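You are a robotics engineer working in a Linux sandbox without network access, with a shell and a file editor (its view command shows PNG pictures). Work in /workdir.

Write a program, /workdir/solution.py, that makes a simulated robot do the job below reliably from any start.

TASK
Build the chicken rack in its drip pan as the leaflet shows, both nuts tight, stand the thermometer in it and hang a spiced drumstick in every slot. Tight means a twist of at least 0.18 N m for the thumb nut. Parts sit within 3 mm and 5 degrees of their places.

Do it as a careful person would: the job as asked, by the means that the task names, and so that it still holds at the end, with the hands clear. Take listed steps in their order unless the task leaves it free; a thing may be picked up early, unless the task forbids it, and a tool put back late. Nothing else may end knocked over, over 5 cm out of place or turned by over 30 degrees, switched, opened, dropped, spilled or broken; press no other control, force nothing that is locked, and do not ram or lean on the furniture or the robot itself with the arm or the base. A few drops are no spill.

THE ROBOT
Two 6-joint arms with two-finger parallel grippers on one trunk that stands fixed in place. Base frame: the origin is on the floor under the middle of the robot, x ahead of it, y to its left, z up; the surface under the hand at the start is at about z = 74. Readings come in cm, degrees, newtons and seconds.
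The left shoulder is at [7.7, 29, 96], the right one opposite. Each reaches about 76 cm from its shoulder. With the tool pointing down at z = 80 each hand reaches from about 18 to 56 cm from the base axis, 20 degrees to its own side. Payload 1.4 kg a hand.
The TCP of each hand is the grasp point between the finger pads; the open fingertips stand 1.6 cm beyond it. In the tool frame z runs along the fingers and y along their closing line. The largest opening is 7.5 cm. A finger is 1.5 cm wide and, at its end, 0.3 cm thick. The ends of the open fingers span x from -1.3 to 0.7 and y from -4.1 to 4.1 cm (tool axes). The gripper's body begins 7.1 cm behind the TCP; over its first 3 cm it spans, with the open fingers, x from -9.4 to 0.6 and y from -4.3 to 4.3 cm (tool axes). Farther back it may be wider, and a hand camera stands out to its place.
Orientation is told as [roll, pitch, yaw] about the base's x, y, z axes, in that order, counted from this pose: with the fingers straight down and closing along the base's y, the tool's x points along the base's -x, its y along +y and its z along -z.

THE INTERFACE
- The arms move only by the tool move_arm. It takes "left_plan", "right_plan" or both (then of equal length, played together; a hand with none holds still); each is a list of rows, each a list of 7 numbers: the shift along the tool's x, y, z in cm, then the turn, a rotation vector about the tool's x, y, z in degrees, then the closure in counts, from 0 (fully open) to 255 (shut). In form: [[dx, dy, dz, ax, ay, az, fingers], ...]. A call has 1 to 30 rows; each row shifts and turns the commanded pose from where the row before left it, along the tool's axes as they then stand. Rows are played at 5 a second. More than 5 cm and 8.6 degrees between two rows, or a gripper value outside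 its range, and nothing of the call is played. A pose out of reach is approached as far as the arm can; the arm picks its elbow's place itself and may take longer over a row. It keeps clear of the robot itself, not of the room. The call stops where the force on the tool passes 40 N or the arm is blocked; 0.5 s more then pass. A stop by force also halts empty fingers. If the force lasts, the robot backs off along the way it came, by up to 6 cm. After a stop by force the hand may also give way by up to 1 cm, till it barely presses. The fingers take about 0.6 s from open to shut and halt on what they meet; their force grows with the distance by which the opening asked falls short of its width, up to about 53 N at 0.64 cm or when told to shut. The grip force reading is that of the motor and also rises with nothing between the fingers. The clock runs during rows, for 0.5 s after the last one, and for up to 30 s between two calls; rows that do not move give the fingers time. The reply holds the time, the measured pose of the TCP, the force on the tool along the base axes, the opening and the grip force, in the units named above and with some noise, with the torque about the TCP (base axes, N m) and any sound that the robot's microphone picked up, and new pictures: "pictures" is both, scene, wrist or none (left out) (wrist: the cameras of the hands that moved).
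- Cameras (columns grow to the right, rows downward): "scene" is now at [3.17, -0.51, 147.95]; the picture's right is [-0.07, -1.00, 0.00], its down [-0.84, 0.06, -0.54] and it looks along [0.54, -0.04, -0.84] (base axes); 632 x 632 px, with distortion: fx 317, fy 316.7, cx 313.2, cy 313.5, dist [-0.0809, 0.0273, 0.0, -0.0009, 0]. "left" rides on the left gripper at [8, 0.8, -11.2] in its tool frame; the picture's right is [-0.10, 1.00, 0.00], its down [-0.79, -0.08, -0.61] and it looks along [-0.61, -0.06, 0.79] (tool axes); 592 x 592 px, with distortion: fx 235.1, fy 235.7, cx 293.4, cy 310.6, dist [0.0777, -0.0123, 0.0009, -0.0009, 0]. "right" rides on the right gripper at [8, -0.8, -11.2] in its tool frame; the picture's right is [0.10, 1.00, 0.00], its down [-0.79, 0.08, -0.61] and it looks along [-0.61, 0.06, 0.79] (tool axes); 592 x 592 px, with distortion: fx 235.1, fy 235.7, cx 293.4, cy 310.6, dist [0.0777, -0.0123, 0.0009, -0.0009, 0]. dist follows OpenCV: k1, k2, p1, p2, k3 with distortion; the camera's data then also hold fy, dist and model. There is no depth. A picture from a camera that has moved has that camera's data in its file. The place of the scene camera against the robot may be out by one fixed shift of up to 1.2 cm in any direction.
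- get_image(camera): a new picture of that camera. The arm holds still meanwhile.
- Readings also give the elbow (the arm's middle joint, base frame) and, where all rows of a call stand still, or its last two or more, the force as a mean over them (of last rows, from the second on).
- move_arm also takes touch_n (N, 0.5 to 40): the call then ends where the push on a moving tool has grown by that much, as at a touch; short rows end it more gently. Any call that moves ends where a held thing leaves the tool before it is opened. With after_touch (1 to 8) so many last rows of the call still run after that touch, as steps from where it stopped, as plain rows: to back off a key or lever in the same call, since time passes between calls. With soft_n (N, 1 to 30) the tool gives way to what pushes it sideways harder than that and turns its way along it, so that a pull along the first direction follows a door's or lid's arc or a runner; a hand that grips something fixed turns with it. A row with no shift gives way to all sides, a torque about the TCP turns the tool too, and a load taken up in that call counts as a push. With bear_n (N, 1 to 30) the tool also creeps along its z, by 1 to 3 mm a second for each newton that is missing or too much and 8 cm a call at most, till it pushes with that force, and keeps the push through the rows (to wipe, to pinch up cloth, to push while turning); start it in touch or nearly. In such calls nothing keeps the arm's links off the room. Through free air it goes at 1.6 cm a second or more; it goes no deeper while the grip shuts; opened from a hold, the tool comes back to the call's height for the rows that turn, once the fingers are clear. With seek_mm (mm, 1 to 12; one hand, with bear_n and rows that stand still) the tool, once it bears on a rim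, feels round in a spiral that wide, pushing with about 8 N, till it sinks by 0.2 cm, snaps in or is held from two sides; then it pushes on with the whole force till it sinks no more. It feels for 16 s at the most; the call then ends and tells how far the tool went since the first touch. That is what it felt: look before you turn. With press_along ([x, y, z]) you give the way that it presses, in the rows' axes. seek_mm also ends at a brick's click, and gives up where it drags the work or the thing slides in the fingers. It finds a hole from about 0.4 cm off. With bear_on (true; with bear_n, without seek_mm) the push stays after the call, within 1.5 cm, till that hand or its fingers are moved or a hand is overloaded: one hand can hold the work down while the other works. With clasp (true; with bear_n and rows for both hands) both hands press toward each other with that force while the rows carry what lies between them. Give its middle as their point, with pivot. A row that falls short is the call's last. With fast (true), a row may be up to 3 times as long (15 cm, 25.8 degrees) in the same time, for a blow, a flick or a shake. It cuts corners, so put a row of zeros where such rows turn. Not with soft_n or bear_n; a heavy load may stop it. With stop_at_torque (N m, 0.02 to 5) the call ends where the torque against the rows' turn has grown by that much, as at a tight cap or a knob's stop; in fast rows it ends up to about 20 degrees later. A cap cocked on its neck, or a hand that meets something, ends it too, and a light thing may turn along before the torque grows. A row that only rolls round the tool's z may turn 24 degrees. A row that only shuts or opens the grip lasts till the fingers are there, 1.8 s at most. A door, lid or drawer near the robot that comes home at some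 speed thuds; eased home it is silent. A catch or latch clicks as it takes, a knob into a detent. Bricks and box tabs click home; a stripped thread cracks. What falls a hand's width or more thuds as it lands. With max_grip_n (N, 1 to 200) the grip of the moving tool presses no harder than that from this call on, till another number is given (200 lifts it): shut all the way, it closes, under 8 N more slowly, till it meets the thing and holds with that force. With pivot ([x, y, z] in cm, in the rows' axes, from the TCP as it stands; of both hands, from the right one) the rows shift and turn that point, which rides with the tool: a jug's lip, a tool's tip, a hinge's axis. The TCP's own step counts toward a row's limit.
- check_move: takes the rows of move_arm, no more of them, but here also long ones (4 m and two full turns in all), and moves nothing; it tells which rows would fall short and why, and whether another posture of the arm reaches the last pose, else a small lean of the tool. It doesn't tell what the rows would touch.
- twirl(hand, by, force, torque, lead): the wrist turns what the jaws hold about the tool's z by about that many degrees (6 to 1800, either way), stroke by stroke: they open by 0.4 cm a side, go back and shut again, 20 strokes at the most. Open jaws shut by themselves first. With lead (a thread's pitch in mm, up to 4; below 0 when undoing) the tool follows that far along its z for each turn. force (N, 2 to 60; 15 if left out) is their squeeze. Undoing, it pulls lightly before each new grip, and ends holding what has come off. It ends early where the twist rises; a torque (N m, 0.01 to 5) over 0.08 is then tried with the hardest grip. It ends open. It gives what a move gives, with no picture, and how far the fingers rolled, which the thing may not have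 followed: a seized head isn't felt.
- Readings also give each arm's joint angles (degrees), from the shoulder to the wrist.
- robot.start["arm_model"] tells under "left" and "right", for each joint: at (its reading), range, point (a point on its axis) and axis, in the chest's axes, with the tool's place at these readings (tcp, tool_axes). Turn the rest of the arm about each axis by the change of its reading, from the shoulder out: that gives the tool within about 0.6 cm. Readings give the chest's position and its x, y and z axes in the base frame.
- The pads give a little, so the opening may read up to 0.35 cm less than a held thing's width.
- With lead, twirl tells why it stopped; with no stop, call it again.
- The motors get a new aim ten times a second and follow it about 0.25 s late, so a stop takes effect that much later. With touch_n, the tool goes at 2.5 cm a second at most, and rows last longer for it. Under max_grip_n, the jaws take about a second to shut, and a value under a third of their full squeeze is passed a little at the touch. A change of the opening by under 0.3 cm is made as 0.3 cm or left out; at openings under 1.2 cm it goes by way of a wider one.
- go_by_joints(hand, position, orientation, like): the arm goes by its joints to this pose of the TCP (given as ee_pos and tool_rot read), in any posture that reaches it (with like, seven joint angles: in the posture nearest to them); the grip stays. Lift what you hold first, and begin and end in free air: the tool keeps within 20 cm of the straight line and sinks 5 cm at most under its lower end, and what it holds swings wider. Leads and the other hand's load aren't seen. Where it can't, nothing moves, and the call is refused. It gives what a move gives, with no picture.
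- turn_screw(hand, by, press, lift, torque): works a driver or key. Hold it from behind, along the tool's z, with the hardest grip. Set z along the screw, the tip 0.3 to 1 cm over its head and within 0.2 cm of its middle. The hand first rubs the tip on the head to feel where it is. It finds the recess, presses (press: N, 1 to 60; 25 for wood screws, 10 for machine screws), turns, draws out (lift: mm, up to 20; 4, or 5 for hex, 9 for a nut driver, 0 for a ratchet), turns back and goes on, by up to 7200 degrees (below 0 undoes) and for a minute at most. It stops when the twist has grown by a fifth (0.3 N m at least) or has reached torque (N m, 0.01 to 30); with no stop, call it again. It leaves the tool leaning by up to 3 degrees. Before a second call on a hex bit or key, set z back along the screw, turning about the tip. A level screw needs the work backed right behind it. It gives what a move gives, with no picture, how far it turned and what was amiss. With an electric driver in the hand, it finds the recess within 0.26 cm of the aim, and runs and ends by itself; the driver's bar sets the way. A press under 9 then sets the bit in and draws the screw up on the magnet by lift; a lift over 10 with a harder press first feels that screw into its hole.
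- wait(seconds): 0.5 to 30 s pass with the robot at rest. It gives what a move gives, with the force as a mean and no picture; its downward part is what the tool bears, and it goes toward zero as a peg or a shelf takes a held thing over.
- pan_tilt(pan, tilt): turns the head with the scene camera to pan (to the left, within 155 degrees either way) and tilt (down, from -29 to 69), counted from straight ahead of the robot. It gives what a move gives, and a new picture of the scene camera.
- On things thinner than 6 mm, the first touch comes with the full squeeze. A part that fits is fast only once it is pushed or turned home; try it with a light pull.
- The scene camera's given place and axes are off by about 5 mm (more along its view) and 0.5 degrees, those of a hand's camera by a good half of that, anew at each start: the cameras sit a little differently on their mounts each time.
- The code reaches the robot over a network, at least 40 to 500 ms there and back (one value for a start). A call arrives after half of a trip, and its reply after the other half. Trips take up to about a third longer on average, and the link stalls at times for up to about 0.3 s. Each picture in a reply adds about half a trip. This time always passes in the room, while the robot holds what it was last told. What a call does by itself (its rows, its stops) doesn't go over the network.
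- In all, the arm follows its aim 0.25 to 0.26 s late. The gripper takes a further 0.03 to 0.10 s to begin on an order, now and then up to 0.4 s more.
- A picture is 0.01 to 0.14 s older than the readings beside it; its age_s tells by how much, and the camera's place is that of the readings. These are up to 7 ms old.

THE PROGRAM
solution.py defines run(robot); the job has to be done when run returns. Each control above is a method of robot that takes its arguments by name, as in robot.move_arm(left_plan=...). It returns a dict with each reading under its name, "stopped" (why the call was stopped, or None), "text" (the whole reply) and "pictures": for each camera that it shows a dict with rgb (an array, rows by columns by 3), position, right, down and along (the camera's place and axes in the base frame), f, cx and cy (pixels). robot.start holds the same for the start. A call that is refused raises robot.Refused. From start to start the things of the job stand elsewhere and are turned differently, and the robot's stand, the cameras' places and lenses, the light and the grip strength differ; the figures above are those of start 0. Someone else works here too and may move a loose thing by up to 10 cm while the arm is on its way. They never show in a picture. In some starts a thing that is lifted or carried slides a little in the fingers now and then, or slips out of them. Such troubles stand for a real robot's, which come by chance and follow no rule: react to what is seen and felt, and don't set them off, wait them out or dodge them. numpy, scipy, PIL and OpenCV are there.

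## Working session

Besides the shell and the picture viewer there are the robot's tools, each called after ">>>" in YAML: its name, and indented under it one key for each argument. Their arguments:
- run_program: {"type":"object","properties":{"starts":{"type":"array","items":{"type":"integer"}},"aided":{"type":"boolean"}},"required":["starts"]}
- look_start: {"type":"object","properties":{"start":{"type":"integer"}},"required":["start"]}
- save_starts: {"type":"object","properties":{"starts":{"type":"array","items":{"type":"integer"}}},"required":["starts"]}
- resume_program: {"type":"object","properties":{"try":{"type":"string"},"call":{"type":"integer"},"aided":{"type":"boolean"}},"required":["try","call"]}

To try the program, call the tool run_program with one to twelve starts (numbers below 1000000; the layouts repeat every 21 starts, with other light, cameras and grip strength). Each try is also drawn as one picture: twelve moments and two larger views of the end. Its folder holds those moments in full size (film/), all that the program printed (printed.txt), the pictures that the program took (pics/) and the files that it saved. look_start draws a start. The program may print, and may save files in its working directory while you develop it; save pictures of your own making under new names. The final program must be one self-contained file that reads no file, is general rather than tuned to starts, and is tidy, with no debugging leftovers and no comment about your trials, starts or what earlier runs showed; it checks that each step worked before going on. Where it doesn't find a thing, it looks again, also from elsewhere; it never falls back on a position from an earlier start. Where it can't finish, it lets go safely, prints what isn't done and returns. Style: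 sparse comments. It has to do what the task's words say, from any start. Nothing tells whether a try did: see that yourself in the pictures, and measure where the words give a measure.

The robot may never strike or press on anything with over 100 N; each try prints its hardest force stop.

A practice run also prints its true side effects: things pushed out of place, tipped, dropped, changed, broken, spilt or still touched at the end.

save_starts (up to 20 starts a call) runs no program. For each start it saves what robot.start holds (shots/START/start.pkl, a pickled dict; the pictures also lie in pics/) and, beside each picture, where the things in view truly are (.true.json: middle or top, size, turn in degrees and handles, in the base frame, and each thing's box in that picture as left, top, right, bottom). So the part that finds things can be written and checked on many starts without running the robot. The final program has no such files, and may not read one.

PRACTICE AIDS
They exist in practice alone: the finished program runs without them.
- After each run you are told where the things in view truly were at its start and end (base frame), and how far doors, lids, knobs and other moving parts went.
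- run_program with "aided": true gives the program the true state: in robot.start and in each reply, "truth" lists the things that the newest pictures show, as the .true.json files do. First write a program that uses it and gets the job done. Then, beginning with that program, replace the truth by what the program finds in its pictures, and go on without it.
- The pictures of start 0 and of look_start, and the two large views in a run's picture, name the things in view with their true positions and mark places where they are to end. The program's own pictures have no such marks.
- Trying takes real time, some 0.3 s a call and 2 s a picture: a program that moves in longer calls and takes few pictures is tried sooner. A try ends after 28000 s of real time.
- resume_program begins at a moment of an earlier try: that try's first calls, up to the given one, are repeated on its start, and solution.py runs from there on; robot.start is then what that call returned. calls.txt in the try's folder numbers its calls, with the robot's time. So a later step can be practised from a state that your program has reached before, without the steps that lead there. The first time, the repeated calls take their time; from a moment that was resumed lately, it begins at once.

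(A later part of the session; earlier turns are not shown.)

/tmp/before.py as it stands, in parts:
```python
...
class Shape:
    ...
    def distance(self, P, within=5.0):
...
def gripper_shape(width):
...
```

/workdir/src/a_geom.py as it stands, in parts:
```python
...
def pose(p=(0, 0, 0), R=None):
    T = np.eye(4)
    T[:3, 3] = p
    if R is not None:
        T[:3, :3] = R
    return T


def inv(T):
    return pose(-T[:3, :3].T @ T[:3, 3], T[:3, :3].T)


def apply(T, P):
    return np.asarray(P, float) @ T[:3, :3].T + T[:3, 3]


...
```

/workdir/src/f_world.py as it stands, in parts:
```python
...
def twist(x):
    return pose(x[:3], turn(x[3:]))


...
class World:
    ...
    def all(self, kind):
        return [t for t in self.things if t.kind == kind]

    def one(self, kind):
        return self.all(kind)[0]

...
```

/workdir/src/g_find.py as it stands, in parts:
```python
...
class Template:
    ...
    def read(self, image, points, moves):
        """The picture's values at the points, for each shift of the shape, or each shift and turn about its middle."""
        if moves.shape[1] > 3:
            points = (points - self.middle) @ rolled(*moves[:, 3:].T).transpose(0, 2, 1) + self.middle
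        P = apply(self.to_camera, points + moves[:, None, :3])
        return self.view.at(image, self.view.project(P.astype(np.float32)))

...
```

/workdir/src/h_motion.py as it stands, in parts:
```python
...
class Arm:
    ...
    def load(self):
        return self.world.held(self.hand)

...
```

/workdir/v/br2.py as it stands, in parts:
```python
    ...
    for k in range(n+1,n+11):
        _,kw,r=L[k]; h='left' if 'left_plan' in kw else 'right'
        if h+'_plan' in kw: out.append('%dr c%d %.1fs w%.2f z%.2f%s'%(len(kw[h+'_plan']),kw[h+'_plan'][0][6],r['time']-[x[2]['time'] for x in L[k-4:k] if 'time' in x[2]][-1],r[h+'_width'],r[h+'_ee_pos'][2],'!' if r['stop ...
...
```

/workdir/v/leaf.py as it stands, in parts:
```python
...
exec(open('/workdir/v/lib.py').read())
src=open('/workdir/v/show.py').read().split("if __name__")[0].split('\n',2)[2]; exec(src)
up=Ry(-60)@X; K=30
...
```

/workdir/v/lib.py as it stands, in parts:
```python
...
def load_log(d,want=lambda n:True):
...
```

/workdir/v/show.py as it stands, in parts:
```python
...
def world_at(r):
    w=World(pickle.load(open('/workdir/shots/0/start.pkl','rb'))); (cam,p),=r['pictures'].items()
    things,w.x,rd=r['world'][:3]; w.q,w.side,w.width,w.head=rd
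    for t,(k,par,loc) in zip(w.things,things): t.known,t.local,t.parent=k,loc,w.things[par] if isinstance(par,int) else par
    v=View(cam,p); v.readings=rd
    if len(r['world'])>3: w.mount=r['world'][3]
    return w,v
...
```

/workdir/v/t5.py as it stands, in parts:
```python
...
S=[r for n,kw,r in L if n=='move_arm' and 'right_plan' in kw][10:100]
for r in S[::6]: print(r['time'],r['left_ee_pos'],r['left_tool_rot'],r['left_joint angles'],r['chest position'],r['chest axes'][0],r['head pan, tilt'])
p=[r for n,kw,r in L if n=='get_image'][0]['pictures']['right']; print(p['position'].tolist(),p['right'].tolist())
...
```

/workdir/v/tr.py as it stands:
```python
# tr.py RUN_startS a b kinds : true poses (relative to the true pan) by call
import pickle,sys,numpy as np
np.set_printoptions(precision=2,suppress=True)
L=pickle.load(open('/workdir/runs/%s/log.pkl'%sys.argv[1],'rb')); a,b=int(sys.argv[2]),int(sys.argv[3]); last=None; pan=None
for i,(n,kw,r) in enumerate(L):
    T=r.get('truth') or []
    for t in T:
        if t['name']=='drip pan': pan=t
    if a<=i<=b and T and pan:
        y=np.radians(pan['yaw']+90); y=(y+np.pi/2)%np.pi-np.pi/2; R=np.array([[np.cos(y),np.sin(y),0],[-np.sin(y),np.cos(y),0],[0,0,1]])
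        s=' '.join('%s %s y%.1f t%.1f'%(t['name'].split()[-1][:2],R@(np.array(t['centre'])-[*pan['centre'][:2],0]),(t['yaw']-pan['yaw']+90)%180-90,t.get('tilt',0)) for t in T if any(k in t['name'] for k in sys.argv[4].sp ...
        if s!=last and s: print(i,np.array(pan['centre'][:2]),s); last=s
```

```bash
cd /workdir && python v/tr.py 046_start153 228 280 upright,brace,pan | cut -c1-260; cat v/ps.py | head -20; ls runs/046_start153/pics | grep -E '^(2[3-7][0-9])_' | grep png | tr '\n' ' '
```

```text
228 [43.4 -1.7] pa [ 0.  0. 75.] y0.0 t0.0 up [-13.42   0.07  82.6 ] y0.0 t0.0 up [13.51 -0.18 82.6 ] y0.0 t0.0 br [-0.01 -0.1  78.1 ] y-1.0 t0.0
229 [43.4 -1.7] pa [ 0.  0. 75.] y0.0 t0.0 up [-13.42   0.07  82.6 ] y0.0 t0.0 up [13.51 -0.18 82.6 ] y0.0 t0.0 br [ 0.   0.  78.1] y-1.0 t0.0
232 [43.4 -1.7] pa [ 0.  0. 75.] y0.0 t0.0 up [-13.42   0.07  82.6 ] y0.0 t0.0 up [13.51 -0.18 82.6 ] y0.0 t0.0 br [ 0.09 -0.11 78.6 ] y-1.0 t3.0
235 [43.4 -1.7] pa [ 0.  0. 75.] y0.0 t0.0 up [-13.42   0.07  82.6 ] y0.0 t0.0 up [13.51 -0.18 82.6 ] y0.0 t0.0 br [ 0.07 -0.21 78.6 ] y-1.0 t3.0
236 [43.4 -1.7] pa [ 0.  0. 75.] y0.0 t0.0 up [-13.42   0.07  82.6 ] y0.0 t0.0 up [13.51 -0.18 82.6 ] y0.0 t0.0 br [ 0.   0.  77.7] y-1.0 t2.0
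237 [43.4 -1.7] pa [ 0.  0. 75.] y0.0 t0.0 up [-13.42   0.07  82.6 ] y0.0 t0.0 up [13.51 -0.18 82.6 ] y0.0 t0.0 br [ 0.1  -0.01 77.7 ] y-1.0 t2.0
238 [43.4 -1.7] pa [ 0.  0. 75.] y0.0 t0.0 up [-13.42   0.07  82.6 ] y0.0 t0.0 up [13.51 -0.18 82.6 ] y0.0 t0.0 br [ 0.13  0.18 78.7 ] y-1.0 t2.0
241 [43.4 -1.7] pa [ 0.  0. 75.] y0.0 t0.0 up [-13.42   0.07  82.6 ] y0.0 t0.0 up [13.51 -0.18 82.6 ] y0.0 t0.0 br [ 0.11  0.09 78.8 ] y-1.0 t2.0
242 [43.4 -1.7] pa [ 0.  0. 75.] y0.0 t0.0 up [-13.42   0.07  82.6 ] y0.0 t0.0 up [13.51 -0.18 82.6 ] y0.0 t0.0 br [-0.09  0.11 77.7 ] y-1.0 t2.0
243 [43.4 -1.7] pa [ 0.  0. 75.] y0.0 t0.0 up [-13.42   0.07  82.6 ] y0.0 t0.0 up [13.51 -0.18 82.6 ] y0.0 t0.0 br [ 0.   0.  77.7] y-1.0 t2.0
244 [43.4 -1.7] pa [ 0.  0. 75.] y0.0 t0.0 up [-13.42   0.07  82.6 ] y0.0 t0.0 up [13.51 -0.18 82.6 ] y0.0 t0.0 br [ 0.14 -0.42 78.8 ] y-1.0 t3.0
246 [43.4 -1.7] pa [ 0.  0. 75.] y0.0 t0.0 up [-13.42   0.07  82.6 ] y0.0 t0.0 up [13.51 -0.18 82.6 ] y0.0 t0.0 br [ 0.14 -0.42 78.9 ] y-1.0 t3.0
247 [43.4 -1.7] pa [ 0.  0. 75.] y0.0 t0.0 up [-13.42   0.07  82.6 ] y0.0 t0.0 up [13.51 -0.18 82.6 ] y0.0 t0.0 br [ 0.06 -0.31 78.2 ] y0.0 t4.0
251 [43.4 -1.7] pa [ 0.  0. 75.] y0.0 t0.0 up [-13.42   0.07  82.6 ] y0.0 t0.0 up [19.87 -0.17 77.6 ] y0.0 t77.0 br [-0.04 -0.3  78.2 ] y-1.0 t3.0
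252 [43.4 -1.7] pa [ 0.  0. 75.] y0.0 t0.0 up [-13.42   0.07  82.6 ] y0.0 t0.0 up [19.87 -0.17 77.6 ] y0.0 t77.0 br [ 0.18 -0.13 78.2 ] y-1.0 t3.0
255 [43.4 -1.7] pa [ 0.  0. 75.] y0.0 t0.0 up [-13.42   0.07  82.6 ] y0.0 t0.0 up [19.87 -0.17 77.6 ] y0.0 t77.0 br [-0.01 -0.1  77.9 ] y-1.0 t3.0
256 [43.4 -1.7] pa [ 0.  0. 75.] y0.0 t0.0 up [-13.42   0.07  82.6 ] y0.0 t0.0 up [19.87 -0.17 77.6 ] y0.0 t77.0 br [ 0.41  0.04 77.5 ] y0.0 t4.0
257 [43.4 -1.7] pa [ 0.  0. 75.] y0.0 t0.0 up [-13.42   0.07  82.6 ] y0.0 t0.0 up [19.87 -0.17 77.6 ] y0.0 t77.0 br [ 0.3  -0.04 77.3 ] y0.0 t4.0
260 [43.4 -1.7] pa [ 0.  0. 75.] y0.0 t0.0 up [-13.42   0.07  82.6 ] y0.0 t0.0 up [19.87 -0.17 77.6 ] y0.0 t77.0 br [ 0.2  -0.03 77.1 ] y0.0 t4.0
263 [43.4 -1.7] pa [ 0.  0. 75.] y0.0 t0.0 up [-13.42   0.07  82.6 ] y0.0 t0.0 up [19.87 -0.17 77.6 ] y0.0 t77.0 br [ 0.28 -0.14 77.1 ] y-1.0 t4.0
264 [43.4 -1.7] pa [ 0.  0. 75.] y0.0 t0.0 up [-13.42   0.07  82.6 ] y0.0 t0.0 up [19.87 -0.17 77.6 ] y0.0 t77.0 br [ 0.2  -0.03 77.1 ] y0.0 t4.0
265 [43.4 -1.7] pa [ 0.  0. 75.] y0.0 t0.0 up [-13.42   0.07  82.6 ] y0.0 t0.0 up [19.87 -0.17 77.6 ] y0.0 t77.0 br [ 0.18 -0.13 77.1 ] y0.0 t4.0
# ps.py run cols size name[:x,y,half] ... -> v/a.png
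import sys
from PIL import Image, ImageDraw
run,cols,size=sys.argv[1],int(sys.argv[2]),int(sys.argv[3]); ims=[]
for a in sys.argv[4:]:
    n,*b=a.split(':'); im=Image.open(f'/workdir/runs/{run}/pics/{n}.png').convert('RGB')
    if b:
        x,y,h=map(int,b[0].split(',')); im=im.crop((x-h,y-h,x+h,y+h))
    im=im.resize((size,size),Image.LANCZOS); ImageDraw.Draw(im).text((4,4),n,fill=(255,255,0)); ims.append(im)
S=Image.new('RGB',(cols*size,-(-len(ims)//cols)*size))
for i,im in enumerate(ims): S.paste(im,(i%cols*size,i//cols*size))
S.save('/workdir/v/a.png')
230_left.png 231_right.png 248_left.png 249_right.png 259_left.png 261_left.png 263_left.png 269_left.png 271_left.png 272_right.png 274_left.png 275_right.png 
```

```bash
cd /workdir && cat v/show.py | head -30; cat src/h_motion.py
```

```text
# show.py run size call[:kind[:half]] ... : overlays of the logged world on logged pictures
exec(open('/workdir/v/lib.py').read())
def world_at(r):
    w=World(pickle.load(open('/workdir/shots/0/start.pkl','rb'))); (cam,p),=r['pictures'].items()
    things,w.x,rd=r['world'][:3]; w.q,w.side,w.width,w.head=rd
    for t,(k,par,loc) in zip(w.things,things): t.known,t.local,t.parent=k,loc,w.things[par] if isinstance(par,int) else par
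    v=View(cam,p); v.readings=rd
    if len(r['world'])>3: w.mount=r['world'][3]
    return w,v
if __name__=='__main__':
    want=[a.split(':') for a in sys.argv[3:]]; size=int(sys.argv[2]); R={}; ims=[]
    for n,kw,r in load_log(sys.argv[1],lambda n:str(n) in [a[0] for a in want]):
        for p in (r.get('pictures') or {}).values(): R[p['n']]=r
    for a in want:
        w,v=world_at(R[int(a[0])]); box=None
        if len(a)>1 and a[1]:
            k=a[1].split(','); t=(w.held('left') or w.held('right')) if k[0]=='h' else k[0] if k[0] in HANDS else w.all(k[0].rstrip('0123456789'))[int(k[0][-1]) if k[0][-1].isdigit() else 0]
            box=(*v.project(apply(inv(w.camera(v.camera)[0])@w.pose(t),[float(x) for x in k[1:]] or (0,0,0))),int(a[2]) if len(a)>2 else 100)
        ims.append(overlay(w,v,size,box,w.things if len(a)>3 else ()))
    sheet(ims,max(1,min(len(ims),1500//size)))

# ---------------------------------------------------------------- moving

# By how many degrees each joint trails its aim: friction, its growth with the load, sag, a bias and two ripples.
DRAG = np.r_[0.38, 0.44, 0.42, 0.57, 0.65, 0.74,
             0, 0.14, 0.14, 0.08, 0.19, 0,
             0, -0.02, -0.03, -0.01, -0.09, 0,
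             np.zeros(18)]
DRAG_SD = np.outer([0.08, 0.02, 0.015, 0.08, 0.07, 0.09], [0.8, 1, 1.3, 1.2, 1, 1.2]).ravel()
STRETCHED = 46  # with a straighter elbow the arm follows its aim unsteadily
RUN_UP = 0.7
STIFFNESS = np.radians([80, 80, 80, 10, 10, 10])
LEVER = np.radians([45, 45, 35, 24, 18, 10])
MARGIN = 3.0
SWAY = 1.0


class Trouble(Exception):
    """A step did not work and has to be tried afresh."""


class Dropped(Trouble):
    """The fingers no longer press on what they held."""


def eased(n):
    return 0.5 - 0.5 * np.cos(np.linspace(0, math.pi, n + 1)[1:])


class Arm:
    """Moves one arm between true poses, allowing for its errors and for the friction of its soft joints."""

    def __init__(self, robot, world, hand):
        self.robot, self.world, self.hand = robot, world, hand
        self.other = HANDS[hand == 'left']
        self.closure = self.floor = 0
        self.drag, self.drag_doubt = np.r_[DRAG, 0], np.diag(np.r_[DRAG_SD, 0] ** 2)
        self.mishaps = []
        self.reply = robot.start

    @property
    def q(self):
        return self.world.joints(self.hand)

    @property
    def aim(self):
        return self.world.aim[self.hand]

    @property
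    def tool(self):
        return self.world.pose(self.hand)

    @property
    def load(self):
        return self.world.held(self.hand)

    @property
    def width(self):
        return self.world.width[self.hand]

    @property
    def force(self):
        return np.array(self.reply[self.hand + '_force'])

    def solve(self, T):
        return inverse(self.hand, inv(self.world.base(self.hand)) @ T)

    def balls(self, hand, postures, own):
        T, points, axes = chain(hand, np.asarray(postures))
        centres = np.concatenate([arm_balls(hand, points, axes),
                                  own[:, :3] @ T[:, :3, :3].transpose(0, 2, 1) + T[:, None, :3, 3]], 1)
        return apply(self.world.base(hand), centres.reshape(-1, 3)), np.tile(np.r_[ARM_RADII, own[:, 3]], len(T))

    def clearance(self, postures, width=None, skip=(), load=None, apart=1.5, enough=MARGIN + 1):
        """The least room about the arm and its load at each posture."""
        own = gripper_shape(round(self.width if width is None else width, 1)).balls
        allowed = self.allowed(postures, own, enough)
        if load:
            own = np.r_[own, np.c_[apply(load.local, load.shape.balls[:, :3]), load.shape.balls[:, 3]]]
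        P, r = self.balls(self.hand, postures, own)
        room = STAND.distance(P, r + enough + 1)
        room = np.minimum(np.maximum(room - 1, np.minimum(room, r + 0.55)), P[:, 2] - self.floor)
        room.reshape(len(postures), -1)[:, :3] = ARM_RADII[:3] + enough
        for t in self.world.things:
            if t.known and t not in skip and t.parent != self.hand:
                room = t.shape.distance(apply(inv(self.world.pose(t)), P), room)
        if apart:
            Q, s = self.balls(self.other, [self.world.joints(self.other)], gripper_shape(OPEN).balls[::2])
            room = np.minimum(room, (cdist(P, Q) - s - apart).min(1))
        return np.minimum((room - r).reshape(len(postures), -1).min(1), allowed)

    def allowed(self, postures, own, enough):
        """The room before the robot halts a hand that, by the joints as read, comes near its body."""
        T = forward(self.hand, postures - self.world.joint_error(self.hand, self.q))
        own = own[(own[:, 0] < 1) & (own[:, 2] < -4)]
        P = own[:, :3] @ T[:, :3, :3].transpose(0, 2, 1) + T[:, None, :3, 3]
        r = np.tile(own[:, 3] + 1.1, len(T))
        return (STAND.distance(P.reshape(-1, 3), r + enough) - r).reshape(len(T), -1).min(1)

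    def wariness(self, postures):
        """A cost for postures near those in which something went wrong."""
        return sum(2 * np.exp(-np.linalg.norm((postures - q) * LEVER, axis=-1) / 9) for q in self.mishaps)

    def route(self, goal):
        """Postures that lead to the goal by straight moves of the joints, clear of everything."""
        ends, rng = np.array([self.q, goal]), self.world.rng
        room, ups, care = self.clearance(ends, load=self.load), forward(self.hand, ends)[:, 2, :3], 1.0

        def free(a, b):
            Q = np.linspace(a, b, 2 + int(norm((b - a) * LEVER) / 1.5))
            sway = norm(ups[0] - ups[1]) + SWAY / care
            if self.load and cdist(forward(self.hand, Q)[:, 2, :3], ups).sum(1).max() > sway:
                return False
            away = np.linalg.norm((Q[:, None] - ends) * LEVER, axis=2)
            need = (np.minimum(0.7 * room, room - 0.1) + 0.12 * care * away).min(1)
            return (self.clearance(Q, load=self.load) >= np.minimum(need, MARGIN * care)).all()

        def nearest(tree, q):
            return min(tree, key=lambda branch: norm((branch[-1] - q) * LEVER))

        if free(*ends):
            return [goal]
        trees = [[[ends[0]]], [[goal]]]
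        for i in range(3000):
            mine, other, care = trees[i % 2], trees[1 - i % 2], max(0.25, 1 - i / 1500)
            aim = ends[0] + rng.random() * (goal - ends[0]) + rng.normal([0, -15, -5, 0, 0, 0], 8 + i % 121 / 4)
            if i % 6 < 2:
                T = forward(self.hand, mine[rng.integers(len(mine))][-1])
                aim = inverse(self.hand, shifted(T, rng.normal([-6, 0, 3], 4)))
            branch = nearest(mine, aim)
            step = np.clip(aim, *LIMITS.T) - branch[-1]
            q = branch[-1] + step * min(1, rng.choice([5, 12, 30]) / (norm(step * LEVER) + 1e-6))
            if free(branch[-1], q):
                mine.append(branch + [q])
                rest = nearest(other, q)
                if free(q, rest[-1]):
                    path, short = (mine[-1] + rest[::-1])[::-1 if i % 2 else 1], []
                    while len(path) > 1:
                        path = path[next(k for k in range(len(path) - 1, 0, -1) if k == 1 or free(path[0], path[k])):]
                        short.append(path[0])
                    return short
        raise Trouble('no free way for the %s arm' % self.hand)

    def call(self, control, **arguments):
        """Tells whether the arm fell short of its command."""
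        try:
            self.reply = getattr(self.robot, control)(**arguments)
        except self.robot.Refused as refusal:
            raise Trouble(str(refusal)) from None
        self.world.read(self.reply)
        stopped, short = self.reply['stopped'], 'out of reach' in self.reply['text']
        if stopped or short:
            self.world.adrift = set(HANDS)
            self.world.aim.update({h: tool_pose(self.reply, h) for h in (HANDS if stopped else [self.hand])})
        if stopped:
            raise (Dropped if 'left the tool' in stopped else Trouble)(stopped)
        return short

    def rebase(self):
        """After a stop the commanded pose is not known, so it is set anew to the pose as read."""
        position, orientation, like = (self.reply[self.hand + k] for k in ('_ee_pos', '_tool_rot', '_joint angles'))
        aim = tool_pose(self.reply, self.hand)
        with contextlib.suppress(Trouble):
            if not self.call('go_by_joints', hand=self.hand, position=position, orientation=orientation, like=like):
                self.world.aim[self.hand] = aim
                self.world.adrift.discard(self.hand)

    def play(self, aims, rest=0, **options):
        """Commands these poses in rows that are rounded as the robot rounds them, so that no error builds up."""
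        if self.hand in self.world.adrift and aims:
            self.rebase()
        rows, before, speed = [], self.aim, 3 if options.get('fast') else 1
        for T in aims:
            step = gap(before, T)
            for left in range(1 + int(max(norm(step[:3]) / 4.9, norm(step[3:]) / 8.5) / speed), 0, -1):
                rows.append(np.round(twist_of(inv(before) @ T) / left, 2))
                before = before @ twist(rows[-1])
        rows += [np.zeros(6)] * rest
        for k in range(0, len(rows), 30):
            plan = [[*map(float, row), self.closure] for row in rows[k:k + 30]]
            if self.call('move_arm', **{self.hand + '_plan': plan}, **options):
                if norm(gap(self.aim, before) / np.repeat([1, 5], 3)) > 2.5:
                    raise Trouble('the %s arm fell short' % self.hand)
                break
            self.world.aim[self.hand] = functools.reduce(np.matmul, map(twist, rows[k:k + 30]), self.aim)

    def lead(self, q, side):
        """How the lead of the aim over each joint, as it slides to that side, depends on the drag."""
        burden = self.world.burden(self.hand, q) / STIFFNESS
        own = weight_torque(self.hand, q) / STIFFNESS
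        terms = side, side * abs(own + self.drag[-1] * burden), own, np.ones(6), side, np.ones(6)
        return np.c_[np.hstack([np.diag(term) for term in terms]), -burden]

    def expect(self, mass):
        self.drag_doubt[-1] = self.drag_doubt[:, -1] = 0
        self.drag[-1], self.drag_doubt[-1, -1] = mass, (0.4 * mass) ** 2

    def learn(self, moved, run):
        """Updates the drag after a free move; run is how far each joint went since it last turned round."""
        keep = np.r_[np.ones(24), np.tile(np.exp(-abs(moved) / 25 - abs(moved).max() / 80 - 0.1 * (run != 0)), 2), 1]
        self.drag *= keep
        P = self.drag_doubt * np.outer(keep, keep) + np.diag((1 - keep ** 2) * np.r_[DRAG_SD, 0] ** 2)
        slid = (abs(run) > 0.9 * RUN_UP) & (self.q[2] > 36)
        H = self.lead(self.world.q[self.hand], np.sign(run))[slid]
        trail = (inverse(self.hand, self.aim) - inverse(self.hand, self.world.told[self.hand]))[slid]
        surprise, weight = trail - H @ self.drag, np.linalg.inv(H @ P @ H.T + 0.15 ** 2 * np.eye(len(H)))
        untouched = surprise @ weight @ surprise < 30
        untouched or say('  touched %.0f' % (surprise @ weight @ surprise), surprise, self.force, self.q[2].round())  # DEV
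        K = P @ H.T @ weight * untouched
        self.drag += K @ np.clip(surprise, -0.7, 0.7)
        self.drag[:-1] = np.clip(self.drag[:-1], DRAG - 4 * DRAG_SD, DRAG + 4 * DRAG_SD)
        self.drag_doubt = P - K @ H @ P

    def follow(self, path, rest=1, push=None, point=(0, 0, 0), **options):
        """Leads the joints through true postures, one for each row; a push, even of nought, means that it may touch."""
        world, hand = self.world, self.hand
        start, before, slack = world.q[hand], self.q, world.side[hand]
        frame = world.told[hand] @ inv(forward(hand, start))
        side, run, aims = np.zeros(6), np.zeros(6), []
        for true, force in zip(path, np.zeros((len(path), 3)) + (0 if push is None else push)):
            step, before = true - before, true
            run = np.where(run * step < 0, 0, run) + step
            side, slack = np.clip(side + step / 0.08, -1, 1), np.clip(slack + step / 0.05, -1, 1)
            q = true - world.joint_error(hand, true, slack)
            aim = q + self.lead(q, side) @ self.drag + force_torque(hand, q, force, point) / STIFFNESS
            aims.append(frame @ forward(hand, np.clip(aim, LIMITS[:, 0] - 2.5, LIMITS[:, 1] + 2.5)))
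        self.play(aims, rest, **options)
        self.learn(world.q[hand] - start, run * (push is None and hand not in world.adrift))

    def travel(self, goal):
        start = self.q
        for q in self.route(goal):
            rows = max(abs(q - start).max() / 4.5, norm((q - start) * LEVER) / 2.8)
            stops = np.linspace(start, q, 2 + int(rows / 22))
            for a, b in zip(stops, stops[1:]):
                self.follow([a + t * (b - a) for t in eased(3 + int(rows / (len(stops) - 1)))], 0)
            start = q

    def glide(self, goal, pace=0.7, push=None, point=(0, 0, 0)):
        """A slow straight move of the tool."""
        A, B = self.tool @ pose(point), goal @ pose(point)
        way = gap(A, B)
        steps = eased(3 + int(max(norm(way[:3]), norm(way[3:]) / 6) / pace))
        path = self.solve(np.array([between(A, B, t) @ inv(pose(point)) for t in steps]))
        end = self.world.base(self.hand) @ forward(self.hand, np.clip(path[-1], *LIMITS.T))
        if spare(path).min() < -5 and norm(gap(end, goal)[:3]) > 1.2:
            raise Trouble('that is beyond the reach of the %s arm' % self.hand)
        self.follow(path, 1, push, point)

    def shift(self, way):
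        """Moves the tool straight, as far along the way as the arm reaches."""
        goals = np.array([shifted(self.tool, t * way) for t in np.linspace(1, 0.2, 9)])
        self.glide(goals[np.argmax(np.minimum(spare(self.solve(goals)).min(1), -3))])

    def rates(self, point):
        return jacobian(self.hand, self.q, apply(forward(self.hand, self.q), point))

    def settle(self, goal, point, within, along=Z, tries=5):
        """Corrects by as few joints as will do, until a point of the tool lies on the given line through its goal."""
        scale = np.eye(6)
        scale[:2, 2] = -along[:2] / along[2]
        scale /= np.array(within)[:, None] * (1 + 1.5 * ramp(self.q[2], STRETCHED + 4, STRETCHED - 4))
        first = abs(scale @ gap(self.tool, goal, point)).max()
        for k in range(tries):
            miss, J = scale @ gap(self.tool, goal, point), scale @ self.rates(point)
            if abs(miss).max() < 1 + 0.1 * k:
                break
            steps = [np.linalg.solve(J.T @ J + np.diag(reluctance), J.T @ miss)
                     for reluctance in itertools.product((0.1, 1e9), repeat=6)]
            scatter = 0.1 * np.linalg.norm(J, axis=0) * [1, 1.6, 2, 1.2, 1, 1] + 0.15
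            self.nudge(min(steps, key=lambda s: norm(np.r_[miss - J @ s, scatter[abs(s) > 1e-3], 0.2 * s])))
        return first

    def nudge(self, step):
        """A joint sticks in a short step, so it takes a run-up from the side from which it came last."""
        goal = self.q + step * min(1, 4 / (abs(step).max() + 1e-9))
        short = (abs(step) > 1e-3) & (abs(step) < RUN_UP)
        start = np.where(short, goal - np.copysign(RUN_UP + 0.5 * abs(step), self.world.side[self.hand]), self.q)
        self.follow([start] * (2 if short.any() else 0) + [start + t * (goal - start) for t in eased(3)])

    def dip(self, depth, point):
        """Lowers a point of the tool by the shoulder alone, so that no other joint slips."""
        step = -depth / self.rates(point)[2, 1] * np.eye(6)[1]
        self.follow([self.q + t * step for t in eased(4)], 1, 0 * Z)

    def stir(self, goal, point, size, force, swing=0):
        """Bears down lightly on a point of the tool and leads it round a growing spiral, turning to and fro."""
        give = 0.573 * (self.rates(point)[2] ** 2 / STIFFNESS).sum()
        t = np.linspace(0.1, 1, 27)
        u = t[:, None] * (Rz(1080 * t + self.world.rng.uniform(0, 360)) @ X)
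        u = np.r_[u, [0.3 * u[-1], 0 * Z]]
        push = force * np.cross(Z, u) * np.sign(size) - min(1.3 + 0.3 / give, 6) * Z
        turns = Rz(swing * np.sin(np.linspace(0, 2 * math.pi, len(u))))
        path = [pose(apply(goal, point) + v * size, R @ goal[:3, :3]) @ inv(pose(point)) for v, R in zip(u, turns)]
        self.follow(self.solve(np.array(path)), 1, push, point)

    def press(self, force, point=PAD):
        """Holds the posture and gives that force; with none, nothing springs when the fingers open."""
        self.follow([self.q], 0, force, point)

    def jaws(self, width, force=200):
        self.closure = int(np.clip(round(255 * (1 - width / OPEN)), 0, 255))
        self.play([], 1, max_grip_n=force)
```

```bash
cd /workdir && cat > /tmp/c.py <<'E'
import pickle,sys,numpy as np
np.set_printoptions(precision=2,suppress=True,linewidth=200)
L=pickle.load(open('/workdir/runs/%s/log.pkl'%sys.argv[1],'rb'))
h=sys.argv[4]
for i in range(int(sys.argv[2]),int(sys.argv[3])+1):
    n,kw,r=L[i]
    p=kw.get(h+'_plan')
    up=[(np.array(t['centre']),t['tilt']) for t in r.get('truth') or [] if 'upright' in t['name'] and t['centre'][0]>50]
    br=[(np.array(t['centre']),t['tilt']) for t in r.get('truth') or [] if 'brace' in t['name']]
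    print(i,n,{k:v for k,v in kw.items() if 'plan' not in k},len(p or []),'pos',np.array(r[h+'_ee_pos']),'F',np.array(r[h+'_force']),r['stopped'],up,br)
    if p: print('      cum',np.cumsum(np.array(p)[:,:6],0)[[len(p)//3,2*len(p)//3,-1]].round(2).tolist(),'max',abs(np.cumsum(np.array(p)[:,:6],0)).max(0))
E
v/py /tmp/c.py 046_start153 241 253 left
```

```text
241 move_arm {} 6 pos [49.18 -0.53 79.71] F [ 1.  -1.  -1.9] None [(array([56.8,  0. , 82.6]), 0)] [(array([43.5, -1.6, 78.8]), 2)]
      cum [[1.6, 0.31, 1.12, -0.59, 1.94, 0.06], [1.6, 0.36, 1.12, -0.61, 1.94, 0.7], [1.6, 0.36, 1.12, -0.61, 1.94, 0.7]] max [1.6  0.36 1.12 0.61 1.94 1.51]
242 move_arm {} 9 pos [48.95 -0.65 78.63] F [0.3 0.4 2.6] None [(array([56.8,  0. , 82.6]), 0)] [(array([43.3, -1.6, 77.7]), 2)]
      cum [[2.05, 0.18, 1.76, -1.43, 0.93, 1.15], [2.3, 0.18, 2.23, -1.66, 0.62, 1.57], [2.33, 0.18, 2.26, -1.66, 0.62, 1.59]] max [2.33 0.32 2.26 1.67 1.26 1.59]
243 move_arm {} 5 pos [48.98 -0.73 78.57] F [0.8 1.  2.2] None [(array([56.8,  0. , 82.6]), 0)] [(array([43.4, -1.7, 77.7]), 2)]
      cum [[0.06, -0.01, -0.07, 0.77, 1.03, -0.74], [0.2, -0.16, 0.02, 1.27, 1.27, -0.6], [0.2, -0.16, 0.02, 1.27, 1.27, -0.6]] max [1.02 0.32 0.87 1.33 1.27 1.47]
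244 move_arm {} 7 pos [49.26 -1.13 79.9 ] F [ 1.1 -1.  -1.5] None [(array([56.8,  0. , 82.6]), 0)] [(array([43.6, -2.1, 78.8]), 3)]
      cum [[-3.64, -0.75, -3.31, 1.03, -3.78, -2.46], [-3.8, -0.85, -3.65, 1.1, -3.89, -2.46], [-3.82, -0.87, -3.7, 1.11, -3.91, -2.46]] max [3.82 0.87 3.7  1.32 3.91 2.47]Traceback (most recent call last):
  File "/tmp/c.py", line 10, in <module>
    print(i,n,{k:v for k,v in kw.items() if 'plan' not in k},len(p or []),'pos',np.array(r[h+'_ee_pos']),'F',np.array(r[h+'_force']),r['stopped'],up,br)
                                                                                         ~^^^^^^^^^^^^^
KeyError: 'left_ee_pos'
```

```bash
cd /workdir && sed -i 's/^    p=kw.get/    if h+"_ee_pos" not in r: print(i,n); continue\n    p=kw.get/' /tmp/c.py && v/py /tmp/c.py 046_start153 244 254 left; v/py v/show.py 046_start153 490 240 245 246 249 250 253 2>&1 | tail -3
```

```text
244 move_arm {} 7 pos [49.26 -1.13 79.9 ] F [ 1.1 -1.  -1.5] None [(array([56.8,  0. , 82.6]), 0)] [(array([43.6, -2.1, 78.8]), 3)]
      cum [[-3.64, -0.75, -3.31, 1.03, -3.78, -2.46], [-3.8, -0.85, -3.65, 1.1, -3.89, -2.46], [-3.82, -0.87, -3.7, 1.11, -3.91, -2.46]] max [3.82 0.87 3.7  1.32 3.91 2.47]
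245 get_image
246 get_image
247 move_arm {} 6 pos [49.06 -0.95 79.25] F [-1.4  0.8  2. ] None [(array([56.8,  0. , 82.6]), 0)] [(array([43.5, -2. , 78.2]), 4)]
      cum [[2.35, 0.8, 2.39, -2.39, 1.62, 1.68], [2.7, 0.84, 2.58, -4.02, 0.38, 1.96], [2.7, 0.84, 2.58, -4.02, 0.38, 1.96]] max [2.7  1.07 2.58 4.02 1.62 1.96]
248 move_arm {} 6 pos [49.11 -0.89 79.33] F [ 0.  -0.1 -0.7] None [(array([56.8,  0. , 82.6]), 0)] [(array([43.5, -2. , 78.2]), 4)]
      cum [[-1.21, -0.15, -0.96, 1.16, -0.77, -0.42], [-1.36, 0.01, -0.92, 0.61, -1.28, -0.41], [-1.36, 0.01, -0.92, 0.61, -1.28, -0.41]] max [1.36 0.67 1.07 2.93 1.28 0.42]
249 get_image
250 get_image
251 move_arm {} 6 pos [49.04 -0.97 79.15] F [ 0.5 -0.1 -1.2] None [(array([63.1,  0.9, 77.6]), 77)] [(array([43.4, -2. , 78.2]), 3)]
      cum [[0.01, 0.17, 0.2, 1.63, 2.09, -0.53], [0.68, -0.69, -0.18, 3.04, 2.95, -0.57], [0.68, -0.69, -0.18, 3.04, 2.95, -0.57]] max [0.94 1.54 0.83 3.04 2.95 0.57]
252 move_arm {} 6 pos [49.43 -0.51 79.17] F [-0.5  0.2 -0.7] None [(array([63.1,  0.9, 77.6]), 77)] [(array([43.6, -1.8, 78.2]), 3)]
      cum [[-0.36, 0.48, 0.26, -0.91, -0.6, 0.3], [-0.74, 0.98, 0.54, -1.33, -0.57, -0.31], [-0.74, 0.98, 0.54, -1.33, -0.57, -0.31]] max [0.74 0.98 0.54 1.33 0.64 1.34]
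253 get_image
254 get_image
```

View /workdir/v/a.png

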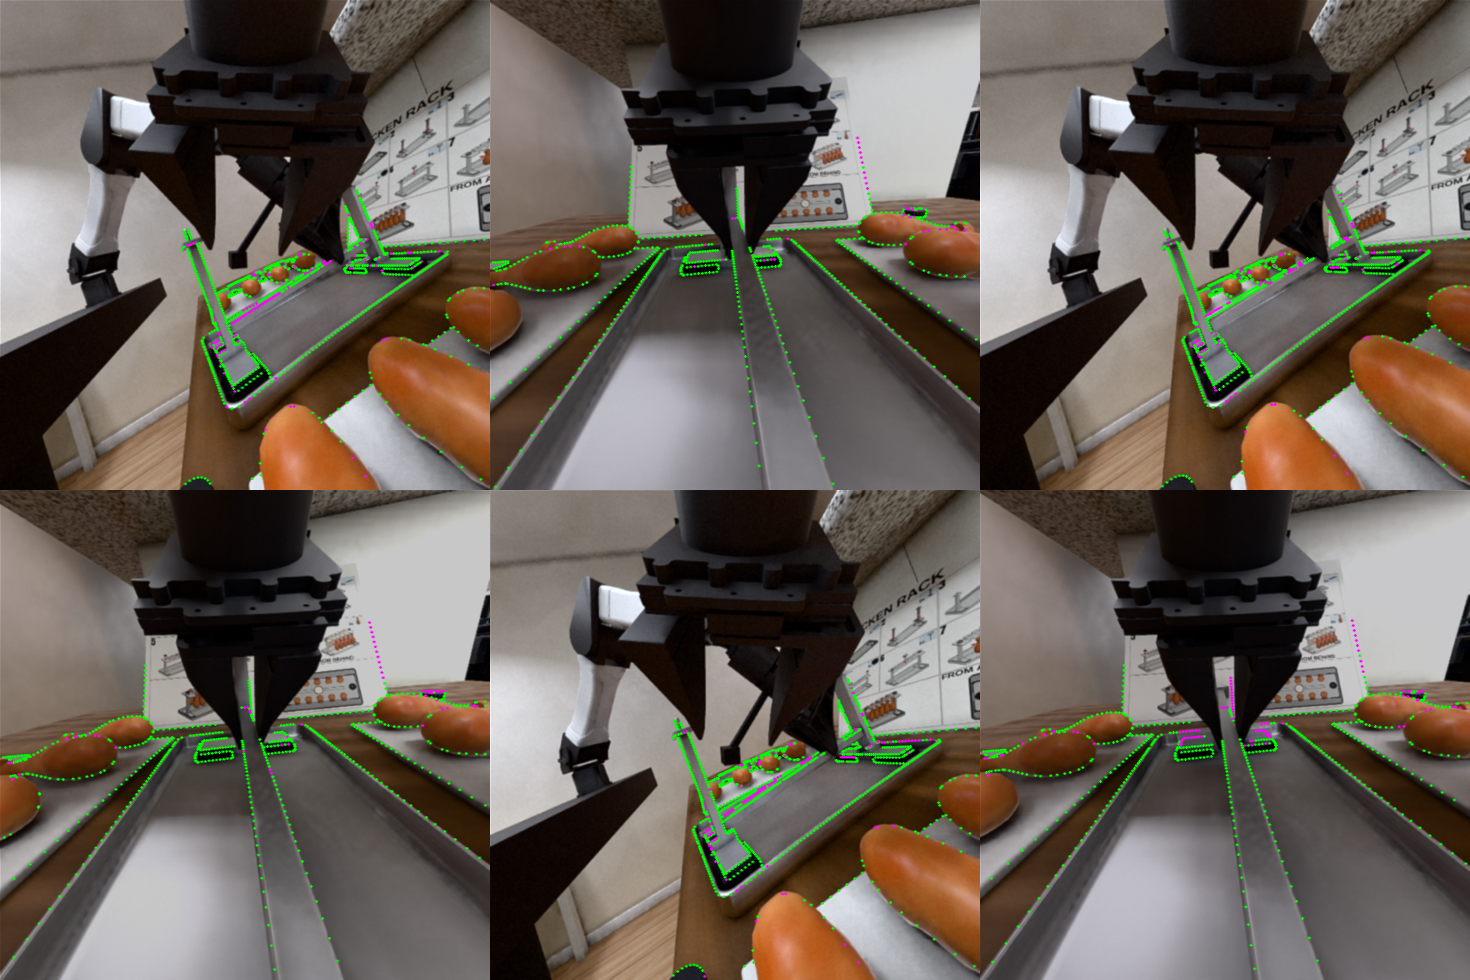

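```bash
cd /workdir && cat v/lib.py | head -30; cat > /tmp/d.py <<'E'
exec(open('/workdir/v/show.py').read().split("if __name__")[0])
np.set_printoptions(precision=2,suppress=True,linewidth=200)
L=list(load_log('046_start153',lambda n:n in(249,250)))
w,v=world_at(L[250][2])
h='left'; br=w.one('brace'); ups=w.all('upright'); far=max(ups,key=lambda t:w.pose(t)[0,3])
T0=w.pose(h); print('tool',T0[:3,3],T0[:3,2],'brace',w.pose(br)[:3,3],'far',w.pose(far)[:3,3])
g=gripper_shape(1.2).balls
def rep(T):
    d=far.shape.distance(apply(inv(w.pose(far))@T,g[:,:3]))-g[:,3]
    B=T@br.local; ends=apply(inv(w.pose(far))@B,[[-12.85,0,0],[12.85,0,0]])
    return 'grip room %.2f'%d.min(), ends[np.argmin(abs(ends[:,0]))]
print(rep(T0))
for c in (247,248,251,252):
    T=T0
    print(c,'q',np.array(L[c][2]['left_joint angles']))
    for row in L[c][1]['left_plan']:
        T=T@twist(np.array(row[:6])); print('  ',np.array(row[:6]),rep(T))
E
v/py /tmp/d.py; grep -n "CHEEK\|FOOT\b\|SPAN =" src/c_parts.py | head; sed -n '/def upright/,/^def [a-t]/p' src/c_parts.py | head -40
```

```text
import glob,pickle,json,sys,time,os
for f in sorted(glob.glob('/workdir/src/[a-z]_*.py')): exec(compile(open(f).read(),f,'exec'))
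np.set_printoptions(precision=2,suppress=True,linewidth=190)
KIND={'drip pan':'pan','rack upright':'upright','cross brace':'brace','slotted rail':'rail','oven thermometer':'thermometer','spiced drumstick':'drumstick','thumb nut':'nut'}
MID={'pan':1,'upright':8.2,'brace':0,'rail':1,'thermometer':0,'drumstick':0,'nut':.9}
def true_pose(t):
    k=KIND[t['name']]
    R=Rz(t['yaw'])@Rx(t['tilt']) if k in('drumstick','thermometer') else Rz(t['yaw']+90)
    return k,pose(np.array(t['centre'])-R[:,2]*MID[k],R)
def overlay(w,view,size=600,box=None,skip=()):
    ms=w.matches(view,skip); im=np.clip(view.rgb[...,::-1],0,255).astype(np.uint8)
    c,h=(view.size/2,view.size[0]/2) if box is None else (np.array(box[:2]),box[2])
    k=size/(2*h); M=np.array([[k,0,size/2-k*c[0]],[0,k,size/2-k*c[1]]]); im=cv2.warpAffine(im,M,(size,size),flags=cv2.INTER_CUBIC)
    for m in ms:
        m.linearise(view,np.zeros(6)); m.measure(view,np.full(len(m.points),2.))
        for p,g in zip(m.uv,m.good): cv2.circle(im,tuple(((M[:,:2]@p+M[:,2])*8).round().astype(int).tolist()),6,(0,255,0) if g else (255,0,255),-1,cv2.LINE_AA,3)
    return im if view.camera=='scene' else im[::-1,::-1].copy()
def sheet(ims,cols,out='/workdir/v/a.png'):
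    H=max(i.shape[0] for i in ims);W=max(i.shape[1] for i in ims)
    ims=[cv2.copyMakeBorder(i,0,H-i.shape[0],0,W-i.shape[1],0) for i in ims]
    while len(ims)%cols: ims.append(ims[0]*0)
    cv2.imwrite(out,np.vstack([np.hstack(ims[i:i+cols]) for i in range(0,len(ims),cols)]))
def load_pic(f):
    j=json.load(open(f[:-4]+'.json')); j['rgb']=cv2.imread(f)[...,::-1]; return j
def load_log(d,want=lambda n:True):
    L=pickle.load(open('/workdir/runs/%s/log.pkl'%d,'rb'))
    F=sorted(glob.glob('/workdir/runs/%s/pics/*.png'%d),key=lambda f:int(os.path.basename(f).split('_')[0]))
    N=[(p['rgb'],c) for n,kw,r in L[1:] for c,p in (r.get('pictures') or {}).items()]
    F=F[-len(N):] if len(F)-3>=len(N) else F[3:]
    M={k:f for k,f in zip(N,F)}; assert all(k[1] in f for k,f in M.items())
tool [49.13 -1.18 79.54] [ 0.58  0.11 -0.81] brace [43.81 -1.89 78.17] far [57.2   0.15 74.4 ]
('grip room 1.70', array([-0.72, -0.19,  4.64]))
247 q [ 41.3  54.4   0.   70.5  33.2 117.9  43. ]
   [ 0.7   1.07  1.54 -0.63  1.52  1.29] ('grip room 1.70', array([-0.4 ,  0.86,  2.82]))
   [ 0. -0. -0. -0. -0. -0.] ('grip room 1.70', array([-0.4 ,  0.86,  2.82]))
   [ 1.65 -0.27  0.85 -1.76  0.1   0.39] ('grip room 1.70', array([-1.28,  0.8 ,  1.17]))
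   [ 0.23  0.03  0.13 -1.09 -0.82  0.18] ('grip room 1.70', array([-1.38,  0.91,  1.04]))
   [ 0.12  0.01  0.06 -0.54 -0.42  0.1 ] ('grip room 1.70', array([-1.44,  0.96,  0.99]))
   [0. 0. 0. 0. 0. 0.] ('grip room 1.70', array([-1.44,  0.96,  0.99]))
248 q [ 41.2  54.3   0.   70.5  33.1 118.   42.9]
   [-0.73 -0.67 -1.07  2.93  0.87 -0.42] ('grip room 1.70', array([-0.76, -1.1 ,  5.8 ]))
   [-0.  0. -0. -0.  0.  0.] ('grip room 1.70', array([-0.76, -1.1 ,  5.8 ]))
   [-0.48  0.52  0.11 -1.77 -1.64  0.  ] ('grip room 1.70', array([-0.28, -0.44,  6.19]))
   [-0.1   0.11  0.03 -0.37 -0.34  0.01] ('grip room 1.70', array([-0.18, -0.3 ,  6.27]))
   [-0.05  0.05  0.01 -0.18 -0.17 -0.  ] ('grip room 1.70', array([-0.13, -0.24,  6.32]))
   [0. 0. 0. 0. 0. 0.] ('grip room 1.70', array([-0.13, -0.24,  6.32]))
251 q [ 40.7  54.4   0.   70.5  33.2 116.   42.6]
   [-0.94  1.54  0.83 -0.36  1.07 -0.01] ('grip room 1.70', array([0.51, 1.39, 4.43]))
   [-0. -0.  0.  0. -0. -0.] ('grip room 1.70', array([0.51, 1.39, 4.43]))
   [ 0.95 -1.37 -0.63  1.99  1.02 -0.52] ('grip room 1.70', array([-0.63, -0.1 ,  4.22]))
   [ 0.45 -0.57 -0.25  0.94  0.57 -0.02] ('grip room 1.70', array([-1.15, -0.74,  4.1 ]))
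   [ 0.22 -0.29 -0.13  0.47  0.29 -0.02] ('grip room 1.70', array([-1.41, -1.07,  4.06]))
   [0. 0. 0. 0. 0. 0.] ('grip room 1.70', array([-1.41, -1.07,  4.06]))
252 q [ 40.2  54.4   0.   70.4  33.2 116.2  42.6]
   [ 0.29 -0.39 -0.21 -0.2  -0.64  1.34] ('grip room 1.70', array([-1.07, -0.7 ,  4.71]))
   [-0.  0. -0.  0.  0.  0.] ('grip room 1.70', array([-1.07, -0.7 ,  4.71]))
   [-0.65  0.87  0.47 -0.71  0.04 -1.04] ('grip room 1.70', array([-0.26,  0.32,  4.76]))
   [-0.25  0.33  0.19 -0.28  0.02 -0.41] ('grip room 1.70', array([0.05, 0.72, 4.78]))
   [-0.13  0.17  0.09 -0.14  0.01 -0.2 ] ('grip room 1.70', array([0.21, 0.92, 4.79]))
   [0. 0. 0. 0. 0. 0.] ('grip room 1.70', array([0.21, 0.92, 4.79]))
4:SPAN = 13.4
7:FOOT = 1.2
8:CHEEK = 2.2
50:    s.plate(-1.4, 1.4, -5, 5, 0, FOOT)
52:    s.corners(rectangle(-0.5, 0.5, -1.1, 1.1), CHEEK, SHOULDER - 0.4, METAL)
53:    s.block(-0.5, 0.5, -1.1, 1.1, FOOT, SHOULDER - 0.4)
58:            s.plate(a * 0.5, a * 1.4, b * 0.7, b * 1.1, FOOT, CHEEK, ANY)
def upright_shape():
    s = Shape(0.3)
    s.plate(-1.4, 1.4, -5, 5, 0, FOOT)
    s.plate(-1.1, 1.1, -2, 2, SHOULDER - 0.4, SHOULDER)
    s.corners(rectangle(-0.5, 0.5, -1.1, 1.1), CHEEK, SHOULDER - 0.4, METAL)
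    s.block(-0.5, 0.5, -1.1, 1.1, FOOT, SHOULDER - 0.4)
    s.cylinder(0.25, SHOULDER, STUD_TOP, ANY)
    s.beads((0, 0, 15.2), (0, 0, 16.1), 2, 0.3)
    for a in (1, -1):
        for b in (1, -1):
            s.plate(a * 0.5, a * 1.4, b * 0.7, b * 1.1, FOOT, CHEEK, ANY)
        s.beads((a * 0.85, -4.5, 0.6), (a * 0.85, 4.5, 0.6), 9, 0.6)
        s.beads((0, a * 0.6, 2), (0, a * 0.6, 14), 10, 0.6)
        s.beads((a * 0.8, -1.7, 14.6), (a * 0.8, 1.7, 14.6), 3, 0.3)
    return s


def brace_shape():
```

```bash
cd /workdir && for s in 114 157; do awk '/STEP the brace/{n++} n==1' runs/046_start$s/dbg.txt | grep -E "over|down|stir|deep|seen|TROUBLE" | cut -c1-110 | sed 's/  */ /g'; echo; done
```

```text
 136 over [-0.03 -0.02 -0.15 0.02 0.13 0.48]
 137 down [ 0.04 -0. -0.03 -0.37 0.08 -0.31] [0.9 0. 1.7] [0. 0. 1.]
 138 stir [ 0.09 0.18 -0.34 0.6 -0.3 0.2 ] [-2. 2.2 1.3]
 139 down [ 0.1 0.02 -0.4 0.08 -0.26 0.08] [1.8 0.2 0.2] [0. 0. 1.]
 140 deep [ 0.09 -0.05 -0.55 -0.27 -0.29 -0.06] [0.4 0.2 1.2]
 142 seen [ 0.01 -0.06 -0.49 -0.25 0.32 -0.01]
 145 over [-0. 0.14 0.12 0.41 0.3 0.12]
 147 down [ 0.03 0.02 -0.44 0.01 -0.02 0.13] [2. 0.2 1.4] [0. 0. 1.]
 148 deep [ 0.06 -0.01 -0.62 -0.12 -0.12 0.06] [ 0. -0.6 1.9]
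 150 seen [ 0.02 0.02 -0.5 -0.05 0.33 0.15]
 153 over [-0.01 -0.03 0.4 0.24 0.98 -0.01]
 155 down [ 0.1 -0.06 -0.19 -0.13 0.16 -0.13] [ 1.7 -1.7 -0.1] [0. 0. 1.]
 156 stir [ 0.15 0.07 -0.52 0.43 -0.1 0.29] [-2. 3.5 1.2]
 157 deep [ 0.1 -0.03 -0.7 -0.04 0.08 0.02] [1.6 0.3 1.8]
 159 seen [ 0.01 -0.04 -0.5 -0.02 1.02 0.17]
 162 over [ 0.06 -0.03 0.42 0.2 1.24 -0.04]
 164 down [ 0.07 -0.03 -0.01 0.05 0.32 -0.12] [0.4 0.5 1.3] [0. 0. 1.]
 165 stir [ 0.08 0.11 -0.1 0.18 0. 0.04] [ 1.9 -1.7 -0.6]
 166 down [ 0.07 0.06 -0.14 0.01 -0.02 0.02] [0.8 0.5 2.4] [0. 0. 1.]
 169 over [-0.01 -0.04 0.09 0.16 0.44 -0.04]
 170 down [ 0.06 -0.08 -0.06 -0.08 0.07 -0.05] [ 0.6 -0.4 3. ] [0. 0. 1.]
 171 stir [-0.01 0.14 -0.28 0.37 0.03 0.02] [-1.8 1.8 1.3]
 172 down [ 0.01 0.06 -0.26 0.11 0.02 -0.06] [ 0.9 -0.7 1.6] [0. 0. 1.]
 175 over [-0.01 0.01 -0.04 -0.1 0.14 0.18]
 176 down [ 0.09 0. -0.13 -0.1 -0.16 -0.12] [ 1.4 -0.5 1.5] [0. 0. 1.]
 177 stir [-0.01 0.09 -0.81 0.83 -0.04 0.36] [-2. 1.9 -0.6]
 178 deep [ 0.08 -0.11 -0.87 -0.19 -0.04 -0.08] [ 1.5 -1. -0.7]
 180 seen [-0.02 -0.07 -0.53 0.13 1.4 0.16]
 183 over [0.03 0.01 0.04 0.17 0.33 0.21]
 184 down [0.05 0.1 0.02 0.1 0.23 0.14] [ 0.9 -0.1 2.9] [0. 0. 1.]
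 185 stir [ 0.05 0.25 -0.07 0.54 0.18 0.02] [-1.8 2.6 2.4]
 186 down [ 0.07 0.18 -0.09 0.37 0.1 -0.06] [-0.5 1.1 2.5] [0. 0. 1.]
 186 TROUBLE the brace did not go in ['fit_brace2435', 'seat2340']

 173 over [-0.02 0.08 -0.1 0.09 0. 0.12]
 175 down [ 0.08 -0.05 -0.2 -0.3 -0.01 -0.23] [ 0.6 -0.3 1.3] [0. 0. 1.]
 176 stir [ 0. 0.3 -0.67 0.91 0.03 0.32] [-2.2 2.5 0.2]
 177 deep [ 0.01 0.15 -0.73 0.33 0.02 0.07] [1.3 0.7 1.5]
 179 seen [-0.06 0.26 -0.01 0.5 2.2 0.15]
 182 over [-0.01 0.19 -0.11 0.74 0.03 -0.08]
 185 over [ 0. -0. -0.11 0.54 0.02 0.36]
 186 down [ 0.04 -0.06 -0.08 -0.32 -0.2 -0.43] [ 0.2 -0.5 1.6] [0. 0. 1.]
 187 stir [-0.04 -0.03 -0.27 -0.01 0.06 0.01] [-1.1 2. 0.8]
 188 down [-0.03 -0.02 -0.31 0.01 0.03 -0.01] [ 0.3 -0.6 2.4] [0. 0. 1.]
 189 deep [ 0.03 -0.03 -0.45 -0.16 -0.15 -0.03] [0.7 0.7 2.9]
 191 seen [-0.03 0.04 0.04 -0.07 1.41 -0.04]
 194 over [-0.02 0.09 -0.14 0.44 -0.11 -0.04]
 196 down [ 0.01 -0.1 0.01 -0.62 0.19 -0.27] [ 0.5 -0.2 2.3] [0. 0. 1.]
 197 stir [ 0.06 0.02 -0.08 -0.19 -0.12 0.04] [ 2.5 -2.5 1.1]
 198 down [ 0.05 -0.02 -0.11 -0.15 -0.05 -0.01] [-0.8 0.9 2.2] [0. 0. 1.]
 201 over [-0.01 -0.01 0.02 0.29 -0.04 0.17]
 202 down [ 0.05 0.01 0.01 -0.01 -0.19 0.02] [1.2 0.7 2.4] [0. 0. 1.]
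 203 stir [-0.05 0.14 -0.16 0.37 0.13 -0.04] [-1.9 1.9 2.2]
 204 down [-0.05 0.11 -0.17 0.22 0.14 -0.1 ] [2. 1.8 2.3] [0. 0. 1.]
 207 over [-0.05 0.08 0.19 0.09 0.24 0.17]
 209 down [ 0.01 0.05 -0.12 -0.08 -0.02 0.1 ] [-0.1 1.2 3.8] [0. 0. 1.]
 210 stir [ 0.03 0.05 -0.16 -0.06 -0.04 0.13] [-1.4 1.7 2.3]
 211 down [ 0.01 0.08 -0.2 0.05 0.04 0.06] [-0.6 1.8 1.3] [0. 0. 1.]
 214 over [-0.02 0.06 -0.09 0.14 0.24 0.2 ]
 215 down [ 0.05 0.01 -0.11 0. -0.07 -0.05] [ 0.3 -0.6 3.4] [0. 0. 1.]
 216 stir [-0.09 0.14 -0.21 0.23 0.16 0.01] [-1. 1.8 3. ]
 217 down [ 0.03 -0.09 -0.19 -0.25 0.25 -0.24] [-2.5 2.8 0.3] [0. 0. 1.]
 220 over [-0.04 0.26 0.03 0.36 0.55 -0.08]
 223 over [-0.02 -0.05 0.04 -0.16 0.6 0.7 ]
 224 down [0. 0.19 0.05 0.13 0.05 0.03] [0.2 0.2 1.1] [0. 0. 1.]
 225 stir [ 0.14 0.08 -0.02 -0.16 -0.33 0.13] [ 0.9 -1.8 -0.2]
 226 down [ 0.12 -0.11 -0.1 -0.33 -0.2 -0.1 ] [-1.3 2.5 1.1] [0. 0. 1.]
 226 TROUBLE the brace did not go in ['fit_brace2435', 'seat2340']
```

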